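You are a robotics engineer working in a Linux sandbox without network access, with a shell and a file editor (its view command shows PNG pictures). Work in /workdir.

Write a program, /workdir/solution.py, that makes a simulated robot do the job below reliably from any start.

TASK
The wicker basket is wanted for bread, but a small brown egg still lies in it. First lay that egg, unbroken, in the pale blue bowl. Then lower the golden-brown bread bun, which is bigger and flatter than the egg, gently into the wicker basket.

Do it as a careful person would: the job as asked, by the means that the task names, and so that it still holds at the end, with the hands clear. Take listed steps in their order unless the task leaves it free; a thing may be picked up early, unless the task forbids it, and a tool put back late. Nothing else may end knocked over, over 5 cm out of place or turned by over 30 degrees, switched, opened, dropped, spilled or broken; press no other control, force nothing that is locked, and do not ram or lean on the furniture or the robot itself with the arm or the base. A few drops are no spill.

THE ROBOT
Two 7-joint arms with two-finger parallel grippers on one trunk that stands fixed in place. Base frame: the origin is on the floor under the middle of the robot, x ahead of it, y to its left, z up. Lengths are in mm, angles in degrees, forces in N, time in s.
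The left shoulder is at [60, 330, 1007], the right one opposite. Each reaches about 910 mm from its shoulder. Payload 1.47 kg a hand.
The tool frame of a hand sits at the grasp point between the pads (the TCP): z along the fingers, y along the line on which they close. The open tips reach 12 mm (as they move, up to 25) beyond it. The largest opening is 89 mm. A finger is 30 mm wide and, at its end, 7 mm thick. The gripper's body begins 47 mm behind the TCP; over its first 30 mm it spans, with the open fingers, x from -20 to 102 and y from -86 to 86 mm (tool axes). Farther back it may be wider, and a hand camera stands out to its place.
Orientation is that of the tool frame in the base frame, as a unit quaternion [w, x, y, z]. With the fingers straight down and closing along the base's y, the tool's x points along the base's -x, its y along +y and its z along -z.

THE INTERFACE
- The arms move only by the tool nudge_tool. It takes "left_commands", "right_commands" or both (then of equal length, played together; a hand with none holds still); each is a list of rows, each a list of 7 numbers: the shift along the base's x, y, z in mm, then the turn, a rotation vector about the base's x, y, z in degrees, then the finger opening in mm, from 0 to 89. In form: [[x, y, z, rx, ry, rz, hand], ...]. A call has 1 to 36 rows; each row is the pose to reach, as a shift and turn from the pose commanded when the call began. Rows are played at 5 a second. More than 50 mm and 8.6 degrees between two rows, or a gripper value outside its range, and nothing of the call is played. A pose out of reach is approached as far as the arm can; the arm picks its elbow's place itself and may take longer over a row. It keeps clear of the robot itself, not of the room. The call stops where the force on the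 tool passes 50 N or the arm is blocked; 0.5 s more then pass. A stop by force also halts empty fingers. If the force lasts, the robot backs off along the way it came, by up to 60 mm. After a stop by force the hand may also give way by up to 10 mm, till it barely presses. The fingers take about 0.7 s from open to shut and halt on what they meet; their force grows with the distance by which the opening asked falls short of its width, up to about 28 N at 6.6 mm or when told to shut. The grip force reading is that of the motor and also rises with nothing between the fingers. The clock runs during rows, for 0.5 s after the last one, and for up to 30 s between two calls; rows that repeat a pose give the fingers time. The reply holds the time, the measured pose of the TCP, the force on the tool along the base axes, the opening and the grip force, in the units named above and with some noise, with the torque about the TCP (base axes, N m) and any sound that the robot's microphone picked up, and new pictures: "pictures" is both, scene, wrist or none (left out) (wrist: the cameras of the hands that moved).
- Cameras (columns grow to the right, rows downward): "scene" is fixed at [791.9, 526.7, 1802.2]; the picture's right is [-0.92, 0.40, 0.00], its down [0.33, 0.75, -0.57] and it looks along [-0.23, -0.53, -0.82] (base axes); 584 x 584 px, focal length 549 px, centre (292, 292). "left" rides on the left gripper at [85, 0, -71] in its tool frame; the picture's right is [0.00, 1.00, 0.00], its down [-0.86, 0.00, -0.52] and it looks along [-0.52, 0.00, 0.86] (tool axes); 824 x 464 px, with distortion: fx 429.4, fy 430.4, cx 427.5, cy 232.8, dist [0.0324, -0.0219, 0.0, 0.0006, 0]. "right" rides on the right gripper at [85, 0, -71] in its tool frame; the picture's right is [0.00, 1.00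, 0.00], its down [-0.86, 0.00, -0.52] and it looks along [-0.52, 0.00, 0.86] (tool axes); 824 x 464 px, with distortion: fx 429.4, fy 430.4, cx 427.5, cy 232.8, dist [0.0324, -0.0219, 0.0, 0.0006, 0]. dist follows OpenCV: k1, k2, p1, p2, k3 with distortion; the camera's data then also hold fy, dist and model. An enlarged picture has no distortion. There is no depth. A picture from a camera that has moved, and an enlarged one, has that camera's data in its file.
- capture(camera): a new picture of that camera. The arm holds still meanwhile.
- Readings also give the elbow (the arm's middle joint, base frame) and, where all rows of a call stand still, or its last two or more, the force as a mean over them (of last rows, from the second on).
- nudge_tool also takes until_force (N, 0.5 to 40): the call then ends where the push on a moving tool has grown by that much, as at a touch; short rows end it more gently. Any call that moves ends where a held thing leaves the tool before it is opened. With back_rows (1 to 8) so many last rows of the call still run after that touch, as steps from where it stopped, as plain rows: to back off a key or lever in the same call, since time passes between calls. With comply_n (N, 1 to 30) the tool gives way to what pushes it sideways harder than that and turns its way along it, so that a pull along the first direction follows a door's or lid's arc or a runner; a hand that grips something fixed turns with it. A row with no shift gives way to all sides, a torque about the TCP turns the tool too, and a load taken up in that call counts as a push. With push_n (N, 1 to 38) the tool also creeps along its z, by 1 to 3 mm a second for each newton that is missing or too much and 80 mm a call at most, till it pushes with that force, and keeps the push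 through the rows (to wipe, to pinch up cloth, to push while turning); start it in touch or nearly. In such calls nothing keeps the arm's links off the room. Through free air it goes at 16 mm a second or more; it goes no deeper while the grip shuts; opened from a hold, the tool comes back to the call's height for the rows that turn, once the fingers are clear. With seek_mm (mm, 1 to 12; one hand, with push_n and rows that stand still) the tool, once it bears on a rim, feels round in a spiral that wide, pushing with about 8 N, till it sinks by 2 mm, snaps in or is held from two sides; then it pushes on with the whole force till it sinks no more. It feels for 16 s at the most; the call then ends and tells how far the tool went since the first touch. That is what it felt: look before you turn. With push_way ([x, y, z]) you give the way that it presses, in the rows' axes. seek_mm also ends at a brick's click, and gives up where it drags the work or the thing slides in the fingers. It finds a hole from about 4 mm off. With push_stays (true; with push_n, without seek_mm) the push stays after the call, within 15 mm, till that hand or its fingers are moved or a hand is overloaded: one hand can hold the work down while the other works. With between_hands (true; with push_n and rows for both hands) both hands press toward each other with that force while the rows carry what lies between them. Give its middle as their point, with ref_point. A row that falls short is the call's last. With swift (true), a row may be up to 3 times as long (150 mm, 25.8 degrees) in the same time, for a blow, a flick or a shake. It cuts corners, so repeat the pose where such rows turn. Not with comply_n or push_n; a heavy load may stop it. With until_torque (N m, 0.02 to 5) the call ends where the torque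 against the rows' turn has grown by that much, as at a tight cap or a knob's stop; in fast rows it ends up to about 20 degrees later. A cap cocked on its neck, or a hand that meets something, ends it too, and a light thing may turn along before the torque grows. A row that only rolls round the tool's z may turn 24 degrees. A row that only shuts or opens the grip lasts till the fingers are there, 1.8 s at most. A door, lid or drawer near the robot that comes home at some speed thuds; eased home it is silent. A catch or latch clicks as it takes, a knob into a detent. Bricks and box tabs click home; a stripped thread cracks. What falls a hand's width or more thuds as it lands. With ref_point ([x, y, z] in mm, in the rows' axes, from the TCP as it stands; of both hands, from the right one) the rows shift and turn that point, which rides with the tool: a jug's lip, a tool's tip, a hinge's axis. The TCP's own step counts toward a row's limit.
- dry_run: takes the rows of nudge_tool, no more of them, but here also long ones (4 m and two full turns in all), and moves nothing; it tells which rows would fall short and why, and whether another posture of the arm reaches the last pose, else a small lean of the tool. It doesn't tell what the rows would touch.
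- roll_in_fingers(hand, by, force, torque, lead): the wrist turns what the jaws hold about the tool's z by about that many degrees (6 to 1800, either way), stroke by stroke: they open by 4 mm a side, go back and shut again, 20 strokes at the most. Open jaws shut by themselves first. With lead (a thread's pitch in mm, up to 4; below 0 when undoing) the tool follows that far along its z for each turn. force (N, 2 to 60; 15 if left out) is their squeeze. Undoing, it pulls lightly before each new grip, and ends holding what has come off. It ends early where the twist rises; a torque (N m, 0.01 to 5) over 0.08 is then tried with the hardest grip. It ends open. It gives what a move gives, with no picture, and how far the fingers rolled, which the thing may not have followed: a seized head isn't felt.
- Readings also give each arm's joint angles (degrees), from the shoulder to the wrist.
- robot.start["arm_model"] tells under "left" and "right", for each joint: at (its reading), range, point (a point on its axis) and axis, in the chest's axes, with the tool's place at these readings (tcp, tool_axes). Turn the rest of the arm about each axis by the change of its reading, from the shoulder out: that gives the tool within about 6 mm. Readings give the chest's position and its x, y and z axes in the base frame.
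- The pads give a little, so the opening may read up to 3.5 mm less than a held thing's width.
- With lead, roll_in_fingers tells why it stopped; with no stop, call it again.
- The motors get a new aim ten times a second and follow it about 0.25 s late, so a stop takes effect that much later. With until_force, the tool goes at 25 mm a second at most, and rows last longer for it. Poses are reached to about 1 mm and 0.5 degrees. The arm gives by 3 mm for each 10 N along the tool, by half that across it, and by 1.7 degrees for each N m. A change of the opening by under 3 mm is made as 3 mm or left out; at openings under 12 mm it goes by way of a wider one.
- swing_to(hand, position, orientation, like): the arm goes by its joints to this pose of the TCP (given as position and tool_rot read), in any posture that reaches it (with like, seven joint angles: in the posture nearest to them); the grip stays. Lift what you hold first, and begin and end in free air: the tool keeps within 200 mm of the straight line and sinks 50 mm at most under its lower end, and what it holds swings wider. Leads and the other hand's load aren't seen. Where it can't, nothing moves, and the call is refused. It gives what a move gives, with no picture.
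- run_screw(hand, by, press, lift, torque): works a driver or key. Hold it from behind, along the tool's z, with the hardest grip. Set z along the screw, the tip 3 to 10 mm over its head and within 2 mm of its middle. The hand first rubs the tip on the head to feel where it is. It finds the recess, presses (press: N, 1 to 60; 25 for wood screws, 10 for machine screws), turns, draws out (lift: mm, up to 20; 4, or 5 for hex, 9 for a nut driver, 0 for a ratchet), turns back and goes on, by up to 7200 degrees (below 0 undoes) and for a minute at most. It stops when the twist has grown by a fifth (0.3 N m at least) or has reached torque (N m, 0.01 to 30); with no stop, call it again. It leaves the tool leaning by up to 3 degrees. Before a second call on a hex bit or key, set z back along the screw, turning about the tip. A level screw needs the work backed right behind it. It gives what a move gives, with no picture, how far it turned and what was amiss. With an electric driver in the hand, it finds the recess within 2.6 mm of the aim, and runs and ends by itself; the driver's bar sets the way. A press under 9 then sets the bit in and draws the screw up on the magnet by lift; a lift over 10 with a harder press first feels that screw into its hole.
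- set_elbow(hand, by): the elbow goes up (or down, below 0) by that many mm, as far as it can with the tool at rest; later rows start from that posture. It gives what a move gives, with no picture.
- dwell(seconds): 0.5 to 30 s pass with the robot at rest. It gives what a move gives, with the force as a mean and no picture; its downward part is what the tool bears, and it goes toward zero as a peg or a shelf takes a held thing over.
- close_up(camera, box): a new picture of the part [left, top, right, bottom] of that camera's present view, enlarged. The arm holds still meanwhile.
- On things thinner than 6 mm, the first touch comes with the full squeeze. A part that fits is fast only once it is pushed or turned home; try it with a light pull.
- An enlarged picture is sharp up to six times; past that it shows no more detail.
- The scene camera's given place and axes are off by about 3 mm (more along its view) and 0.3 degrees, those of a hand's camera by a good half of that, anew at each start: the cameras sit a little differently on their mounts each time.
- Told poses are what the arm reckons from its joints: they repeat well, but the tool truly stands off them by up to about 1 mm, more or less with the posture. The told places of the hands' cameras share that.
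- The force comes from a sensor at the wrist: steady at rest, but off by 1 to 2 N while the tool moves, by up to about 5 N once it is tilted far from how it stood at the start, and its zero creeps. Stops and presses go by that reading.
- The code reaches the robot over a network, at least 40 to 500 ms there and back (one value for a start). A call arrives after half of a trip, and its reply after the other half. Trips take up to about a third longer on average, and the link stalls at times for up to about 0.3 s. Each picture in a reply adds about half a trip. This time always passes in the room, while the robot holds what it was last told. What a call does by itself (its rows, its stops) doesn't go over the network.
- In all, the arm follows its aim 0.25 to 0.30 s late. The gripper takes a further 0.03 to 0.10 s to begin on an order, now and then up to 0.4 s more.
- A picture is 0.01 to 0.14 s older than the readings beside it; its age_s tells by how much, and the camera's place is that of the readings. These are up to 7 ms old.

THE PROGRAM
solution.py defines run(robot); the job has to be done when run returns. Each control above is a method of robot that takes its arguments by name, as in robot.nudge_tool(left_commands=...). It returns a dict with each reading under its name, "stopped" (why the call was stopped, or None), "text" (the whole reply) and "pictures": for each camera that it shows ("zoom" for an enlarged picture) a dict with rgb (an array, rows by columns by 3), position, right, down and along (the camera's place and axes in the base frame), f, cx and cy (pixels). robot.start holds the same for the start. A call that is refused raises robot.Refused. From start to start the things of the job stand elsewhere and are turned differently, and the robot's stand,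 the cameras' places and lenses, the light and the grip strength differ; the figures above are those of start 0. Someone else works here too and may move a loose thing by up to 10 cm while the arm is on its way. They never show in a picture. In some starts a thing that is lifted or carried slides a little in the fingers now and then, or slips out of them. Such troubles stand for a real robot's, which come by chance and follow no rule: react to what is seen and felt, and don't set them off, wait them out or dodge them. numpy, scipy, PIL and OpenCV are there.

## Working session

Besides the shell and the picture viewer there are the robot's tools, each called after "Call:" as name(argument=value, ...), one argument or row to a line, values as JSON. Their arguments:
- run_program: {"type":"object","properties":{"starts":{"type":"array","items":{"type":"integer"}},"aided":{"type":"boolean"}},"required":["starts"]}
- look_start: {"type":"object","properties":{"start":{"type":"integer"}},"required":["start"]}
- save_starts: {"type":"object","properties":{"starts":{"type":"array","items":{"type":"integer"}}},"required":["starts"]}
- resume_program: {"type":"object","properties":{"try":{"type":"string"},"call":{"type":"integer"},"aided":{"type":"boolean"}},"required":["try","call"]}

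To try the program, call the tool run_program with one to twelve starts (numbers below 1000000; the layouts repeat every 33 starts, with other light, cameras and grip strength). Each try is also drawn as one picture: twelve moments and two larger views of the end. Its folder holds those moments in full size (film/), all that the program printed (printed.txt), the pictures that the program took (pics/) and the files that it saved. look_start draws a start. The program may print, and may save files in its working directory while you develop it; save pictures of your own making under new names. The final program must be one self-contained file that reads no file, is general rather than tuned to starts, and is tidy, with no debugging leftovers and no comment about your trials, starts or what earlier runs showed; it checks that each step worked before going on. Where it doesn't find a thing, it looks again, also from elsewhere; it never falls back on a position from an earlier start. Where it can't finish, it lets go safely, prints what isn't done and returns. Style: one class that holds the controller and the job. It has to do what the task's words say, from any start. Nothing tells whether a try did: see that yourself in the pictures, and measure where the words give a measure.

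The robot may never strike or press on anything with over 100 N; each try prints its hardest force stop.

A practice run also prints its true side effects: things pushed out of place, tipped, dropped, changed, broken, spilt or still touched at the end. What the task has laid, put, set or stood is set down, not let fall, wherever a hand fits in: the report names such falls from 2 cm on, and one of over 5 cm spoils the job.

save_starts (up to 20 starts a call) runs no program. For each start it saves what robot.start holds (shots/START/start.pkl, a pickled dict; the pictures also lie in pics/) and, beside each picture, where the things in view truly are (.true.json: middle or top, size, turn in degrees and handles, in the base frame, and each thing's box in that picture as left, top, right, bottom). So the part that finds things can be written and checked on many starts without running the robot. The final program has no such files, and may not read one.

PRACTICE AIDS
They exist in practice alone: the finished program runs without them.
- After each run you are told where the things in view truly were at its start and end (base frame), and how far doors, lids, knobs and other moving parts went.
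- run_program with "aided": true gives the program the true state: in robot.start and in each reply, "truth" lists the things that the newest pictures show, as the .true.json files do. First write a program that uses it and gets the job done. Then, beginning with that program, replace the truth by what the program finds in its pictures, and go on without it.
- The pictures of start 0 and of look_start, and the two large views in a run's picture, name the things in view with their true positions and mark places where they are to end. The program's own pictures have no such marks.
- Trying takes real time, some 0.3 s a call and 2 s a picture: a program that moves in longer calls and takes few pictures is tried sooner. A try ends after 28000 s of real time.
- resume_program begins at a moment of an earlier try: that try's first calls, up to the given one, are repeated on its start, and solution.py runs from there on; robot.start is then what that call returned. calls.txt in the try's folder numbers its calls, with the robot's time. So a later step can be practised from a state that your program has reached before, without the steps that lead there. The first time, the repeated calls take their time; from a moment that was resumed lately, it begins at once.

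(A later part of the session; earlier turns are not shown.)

View /workdir/runs/024_start230425/film.png

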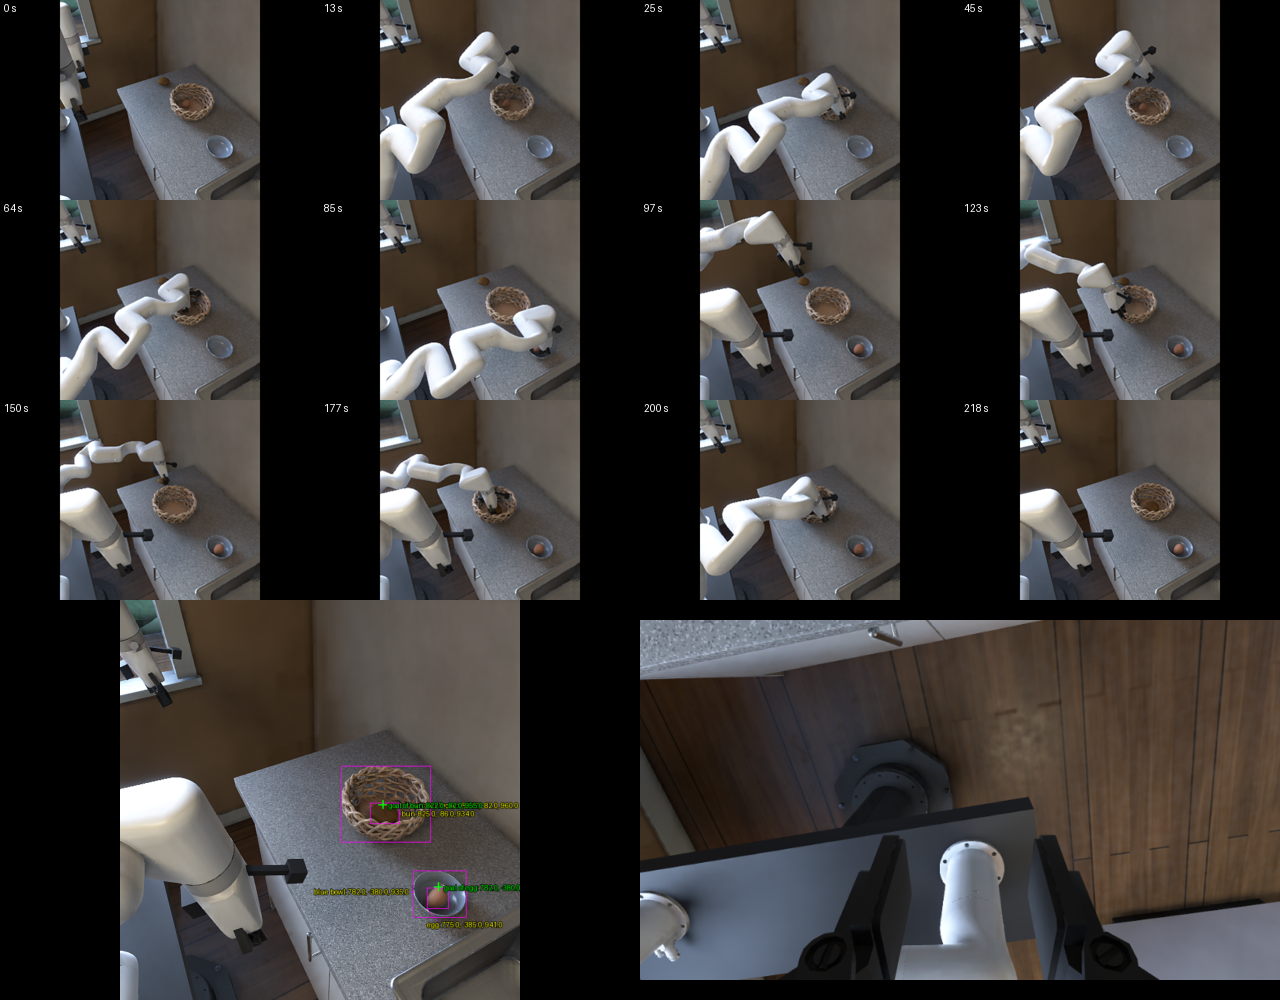

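Call:
run_program(
  starts=[884220,557853,43927,698181,403954,278000,663918,477871,342281,399635,650282,142525],
)

```text
start 884220: the program ran to its end; ended at 136 s after 61 calls; force stops 0; side effects: none; picture: runs/025_start884220/film.png
truly, at the start (base frame, mm): egg middle [690.0, 156.0, 935.0], turned -83.0 degrees; blue bowl middle [695.0, -123.0, 935.0], turned 24.0 degrees; bun middle [641.0, 320.0, 928.0]; wicker basket middle [700.0, 128.0, 960.0], turned 180.0 degrees
truly, at the end (base frame, mm): egg middle [695.0, -127.0, 941.0], turned -127.0 degrees; blue bowl middle [695.0, -123.0, 935.0], turned 24.0 degrees; bun middle [706.0, 125.0, 934.0]; wicker basket middle [700.0, 128.0, 960.0], turned 180.0 degrees
Done: the egg lies in the bowl.
Done: the bun lies in the basket.

start 557853: the program ran to its end; ended at 142 s after 58 calls; force stops 0; side effects: none; picture: runs/025_start557853/film.png
truly, at the start (base frame, mm): egg middle [740.0, -116.0, 935.0], turned -83.0 degrees; blue bowl middle [680.0, -384.0, 935.0], turned 180.0 degrees; bun middle [578.0, 57.0, 928.0]; wicker basket middle [750.0, -144.0, 960.0], turned 180.0 degrees
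truly, at the end (base frame, mm): egg middle [673.0, -389.0, 941.0], turned -104.0 degrees; blue bowl middle [680.0, -384.0, 935.0], turned 180.0 degrees; bun middle [760.0, -146.0, 934.0]; wicker basket middle [750.0, -144.0, 960.0], turned 180.0 degrees
truly, parts that move: sink unit cupboard door turns from 0 (shut) to 94 (open) degrees: 0 at the start, 0 to 0 on the way, 0 at the end
Done: the egg lies in the bowl.
Done: the bun lies in the basket.

start 43927: the program ran to its end; ended at 126 s after 60 calls; force stops 0; side effects: none; picture: runs/025_start43927/film.png
truly, at the start (base frame, mm): egg middle [690.0, 108.0, 935.0], turned -83.0 degrees; blue bowl middle [681.0, -243.0, 935.0], turned -87.0 degrees; bun middle [565.0, 338.0, 928.0]; wicker basket middle [700.0, 80.0, 960.0], turned -180.0 degrees
truly, at the end (base frame, mm): egg middle [669.0, -245.0, 941.0], turned -103.0 degrees; blue bowl middle [681.0, -243.0, 935.0], turned -87.0 degrees; bun middle [703.0, 78.0, 934.0]; wicker basket middle [700.0, 80.0, 960.0], turned -180.0 degrees
Done: the egg lies in the bowl.
Done: the bun lies in the basket.

start 698181: the program ran to its end; ended at 148 s after 65 calls; force stops 0; side effects: none; picture: runs/025_start698181/film.png
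truly, at the start (base frame, mm): egg middle [661.0, 46.0, 935.0], turned -86.0 degrees; blue bowl middle [706.0, -309.0, 935.0], turned 153.0 degrees; bun middle [787.0, 276.0, 928.0]; wicker basket middle [668.0, 20.0, 960.0], turned -180.0 degrees
truly, at the end (base frame, mm): egg middle [700.0, -311.0, 941.0], turned -85.0 degrees; blue bowl middle [706.0, -309.0, 935.0], turned 153.0 degrees; bun middle [670.0, 20.0, 934.0]; wicker basket middle [668.0, 20.0, 960.0], turned -180.0 degrees
truly, parts that move: tap spout turns from 0 (shut) to 60 (open) degrees: 0 at the start, 0 to 0 on the way, 0 at the end
Done: the egg lies in the bowl.
Done: the bun lies in the basket.

start 403954: the program ran to its end; ended at 123 s after 60 calls; force stops 0; side effects: none; picture: runs/025_start403954/film.png
truly, at the start (base frame, mm): egg middle [629.0, -50.0, 935.0], turned -94.0 degrees; blue bowl middle [688.0, -326.0, 935.0], turned -89.0 degrees; bun middle [610.0, 174.0, 928.0]; wicker basket middle [637.0, -80.0, 960.0], turned 180.0 degrees
truly, at the end (base frame, mm): egg middle [681.0, -331.0, 941.0], turned -92.0 degrees; blue bowl middle [688.0, -326.0, 935.0], turned -89.0 degrees; bun middle [640.0, -87.0, 934.0]; wicker basket middle [637.0, -80.0, 960.0], turned 180.0 degrees
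Done: the egg lies in the bowl.
Done: the bun lies in the basket.

start 278000: the program ran to its end; ended at 141 s after 60 calls; force stops 0; side effects: none; picture: runs/025_start278000/film.png
truly, at the start (base frame, mm): egg middle [617.0, -8.0, 935.0], turned -89.0 degrees; blue bowl middle [737.0, -315.0, 935.0], turned -94.0 degrees; bun middle [527.0, 280.0, 928.0]; wicker basket middle [630.0, -30.0, 960.0], turned 180.0 degrees
truly, at the end (base frame, mm): egg middle [734.0, -312.0, 941.0], turned -87.0 degrees; blue bowl middle [737.0, -315.0, 935.0], turned -94.0 degrees; bun middle [635.0, -31.0, 934.0]; wicker basket middle [630.0, -30.0, 960.0], turned 180.0 degrees
Done: the egg lies in the bowl.
Done: the bun lies in the basket.

start 663918: the program ran to its end; ended at 149 s after 66 calls; force stops 0; side effects: none; picture: runs/025_start663918/film.png
truly, at the start (base frame, mm): egg middle [635.0, 48.0, 935.0], turned -89.0 degrees; blue bowl middle [783.0, -228.0, 935.0], turned -161.0 degrees; bun middle [631.0, 273.0, 928.0]; wicker basket middle [644.0, 20.0, 960.0], turned 180.0 degrees
truly, at the end (base frame, mm): egg middle [783.0, -234.0, 941.0], turned -75.0 degrees; blue bowl middle [783.0, -228.0, 935.0], turned -161.0 degrees; bun middle [647.0, 15.0, 934.0]; wicker basket middle [644.0, 20.0, 960.0], turned 180.0 degrees
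Done: the egg lies in the bowl.
Done: the bun lies in the basket.

start 477871: the program ran to its end; ended at 124 s after 60 calls; force stops 0; side effects: none; picture: runs/025_start477871/film.png
truly, at the start (base frame, mm): egg middle [650.0, -60.0, 938.0], turned -90.0 degrees; blue bowl middle [687.0, -413.0, 935.0], turned -85.0 degrees; bun middle [665.0, 162.0, 928.0]; wicker basket middle [651.0, -80.0, 960.0], turned -180.0 degrees
truly, at the end (base frame, mm): egg middle [682.0, -405.0, 941.0], turned -105.0 degrees; blue bowl middle [687.0, -413.0, 935.0], turned -85.0 degrees; bun middle [658.0, -82.0, 934.0]; wicker basket middle [651.0, -80.0, 960.0], turned 180.0 degrees
truly, parts that move: sink unit cupboard door turns from 0 (shut) to 94 (open) degrees: 0 at the start, 0 to 0 on the way, 0 at the end
Done: the egg lies in the bowl.
Done: the bun lies in the basket.

start 342281: the program ran to its end; ended at 133 s after 65 calls; force stops 0; side effects: none; picture: runs/025_start342281/film.png
truly, at the start (base frame, mm): egg middle [635.0, 48.0, 935.0], turned -89.0 degrees; blue bowl middle [714.0, -316.0, 935.0], turned 142.0 degrees; bun middle [763.0, 235.0, 928.0]; wicker basket middle [644.0, 20.0, 960.0], turned 180.0 degrees
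truly, at the end (base frame, mm): egg middle [706.0, -322.0, 941.0], turned -92.0 degrees; blue bowl middle [714.0, -316.0, 935.0], turned 142.0 degrees; bun middle [646.0, 20.0, 934.0]; wicker basket middle [644.0, 20.0, 960.0], turned 180.0 degrees
truly, parts that move: tap spout turns from 0 (shut) to 60 (open) degrees: 0 at the start, 0 to 0 on the way, 0 at the end
Done: the egg lies in the bowl.
Done: the bun lies in the basket.

start 399635: the program ran to its end; ended at 157 s after 74 calls; force stops 0; side effects: none; picture: runs/025_start399635/film.png
truly, at the start (base frame, mm): egg middle [635.0, 49.0, 935.0], turned -88.0 degrees; blue bowl middle [714.0, -316.0, 935.0], turned 142.0 degrees; bun middle [763.0, 236.0, 928.0]; wicker basket middle [644.0, 20.0, 960.0], turned -180.0 degrees
truly, at the end (base frame, mm): egg middle [709.0, -320.0, 941.0], turned -83.0 degrees; blue bowl middle [714.0, -316.0, 935.0], turned 142.0 degrees; bun middle [647.0, 15.0, 934.0]; wicker basket middle [644.0, 20.0, 960.0], turned 180.0 degrees
truly, parts that move: tap spout turns from 0 (shut) to 60 (open) degrees: 0 at the start, 0 to 0 on the way, 0 at the end
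Done: the egg lies in the bowl.
Done: the bun lies in the basket.

start 650282: the program ran to its end; ended at 192 s after 84 calls; force stops 0; side effects: none; picture: runs/025_start650282/film.png
truly, at the start (base frame, mm): egg middle [827.0, -2.0, 935.0], turned -83.0 degrees; blue bowl middle [587.0, -161.0, 935.0], turned -158.0 degrees; bun middle [649.0, 203.0, 928.0]; wicker basket middle [837.0, -30.0, 960.0], turned 180.0 degrees
truly, at the end (base frame, mm): egg middle [580.0, -165.0, 941.0], turned -103.0 degrees; blue bowl middle [587.0, -161.0, 935.0], turned -158.0 degrees; bun middle [841.0, -31.0, 934.0]; wicker basket middle [838.0, -27.0, 960.0], turned 172.0 degrees
Done: the egg lies in the bowl.
Done: the bun lies in the basket.

start 142525: the program ran to its end; ended at 127 s after 60 calls; force stops 0; side effects: none; picture: runs/025_start142525/film.png
truly, at the start (base frame, mm): egg middle [650.0, -61.0, 938.0], turned -90.0 degrees; blue bowl middle [687.0, -413.0, 935.0], turned -85.0 degrees; bun middle [665.0, 162.0, 928.0]; wicker basket middle [651.0, -80.0, 960.0], turned 180.0 degrees
truly, at the end (base frame, mm): egg middle [677.0, -410.0, 941.0], turned -96.0 degrees; blue bowl middle [687.0, -413.0, 935.0], turned -85.0 degrees; bun middle [657.0, -86.0, 934.0]; wicker basket middle [651.0, -80.0, 960.0], turned 180.0 degrees
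truly, parts that move: sink unit cupboard door turns from 0 (shut) to 94 (open) degrees: 0 at the start, 0 to 0 on the way, 0 at the end
Done: the egg lies in the bowl.
Done: the bun lies in the basket.
```

```bash
cd /workdir && cmp solution.py dev/sol_final.py && echo same && python3 -m py_compile solution.py && echo compiles && wc -l solution.py && grep -nE "open\(|pickle|truth|imwrite|\.save\(|np\.load|^class |^def " solution.py; ls runs | tail -3
```

```text
same
compiles
1007 solution.py
72:def unit(v):
76:def heading(angle):
80:def bearing(v):
84:def apart(a, b):
89:def at_height(point, z):
93:def leaning(toward, lean, roll=0.0):
99:def tip_reach(opening):
104:def box_edges(low, high):
110:def finger_parts(opening):
121:def finger_points(opening):
126:def body_points():
139:def distance_table(section):
149:def gap_to_things(points, layout, but):
167:def wrist_place(shoulder, position, rotation):
175:def overreach(shoulder, position, rotation):
179:def lean_into_reach(shoulder, position, rotation):
190:def with_small_turns(start, positions, rotations):
200:def way_up(rotation):
207:def vessel_around(layout, point):
215:def resting_height(name, vessel):
219:def width_across(thing, direction):
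226:def grip_offset(name, rotation, width):
235:def room_on_way_in(shoulder, layout, name, positions, rotations, openings):
254:def ways_to_point(shoulder, name, middle):
265:def best_pose(shoulder, layout, name, middle, rotations, offsets, cost, openings):
286:def plan_take(shoulder, layout, name):
304:def plan_set_down(shoulder, layout, place, hold):
315:def free_places(layout, name):
323:def with_basket_moved(layout, shift):
330:def room_to_slide(layout, shift):
339:def shift_into_reach(shoulder, layout, point, reach):
350:def plan_rim_grip(shoulder, middle, shift):
362:def view_target(layout, place):
369:def view_pose(shoulder, target, distance):
381:def has_changed(before, after, place, watched):
401:def to_pixels(view, points):
406:def ellipsoid(half):
411:def hand_cover(position, rotation, opening, hold):
420:def make_view(picture, cover=()):
448:def tint_at(view, name, points):
456:def likely_places(view, name, count=3, cell=3.0):
476:def outline(view, name, thing):
487:def edge_offsets(view, name, points, reach, window):
500:def behind_basket(view, points, layout):
508:def fit_thing(view, name, place, layout):
552:def find_things(view, names, layout):
570:def bun_in_fingers(view, position, rotation, hold, ground):
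583:class EggAndBun:
1006:def run(robot):
025_start663918
025_start698181
025_start884220
```

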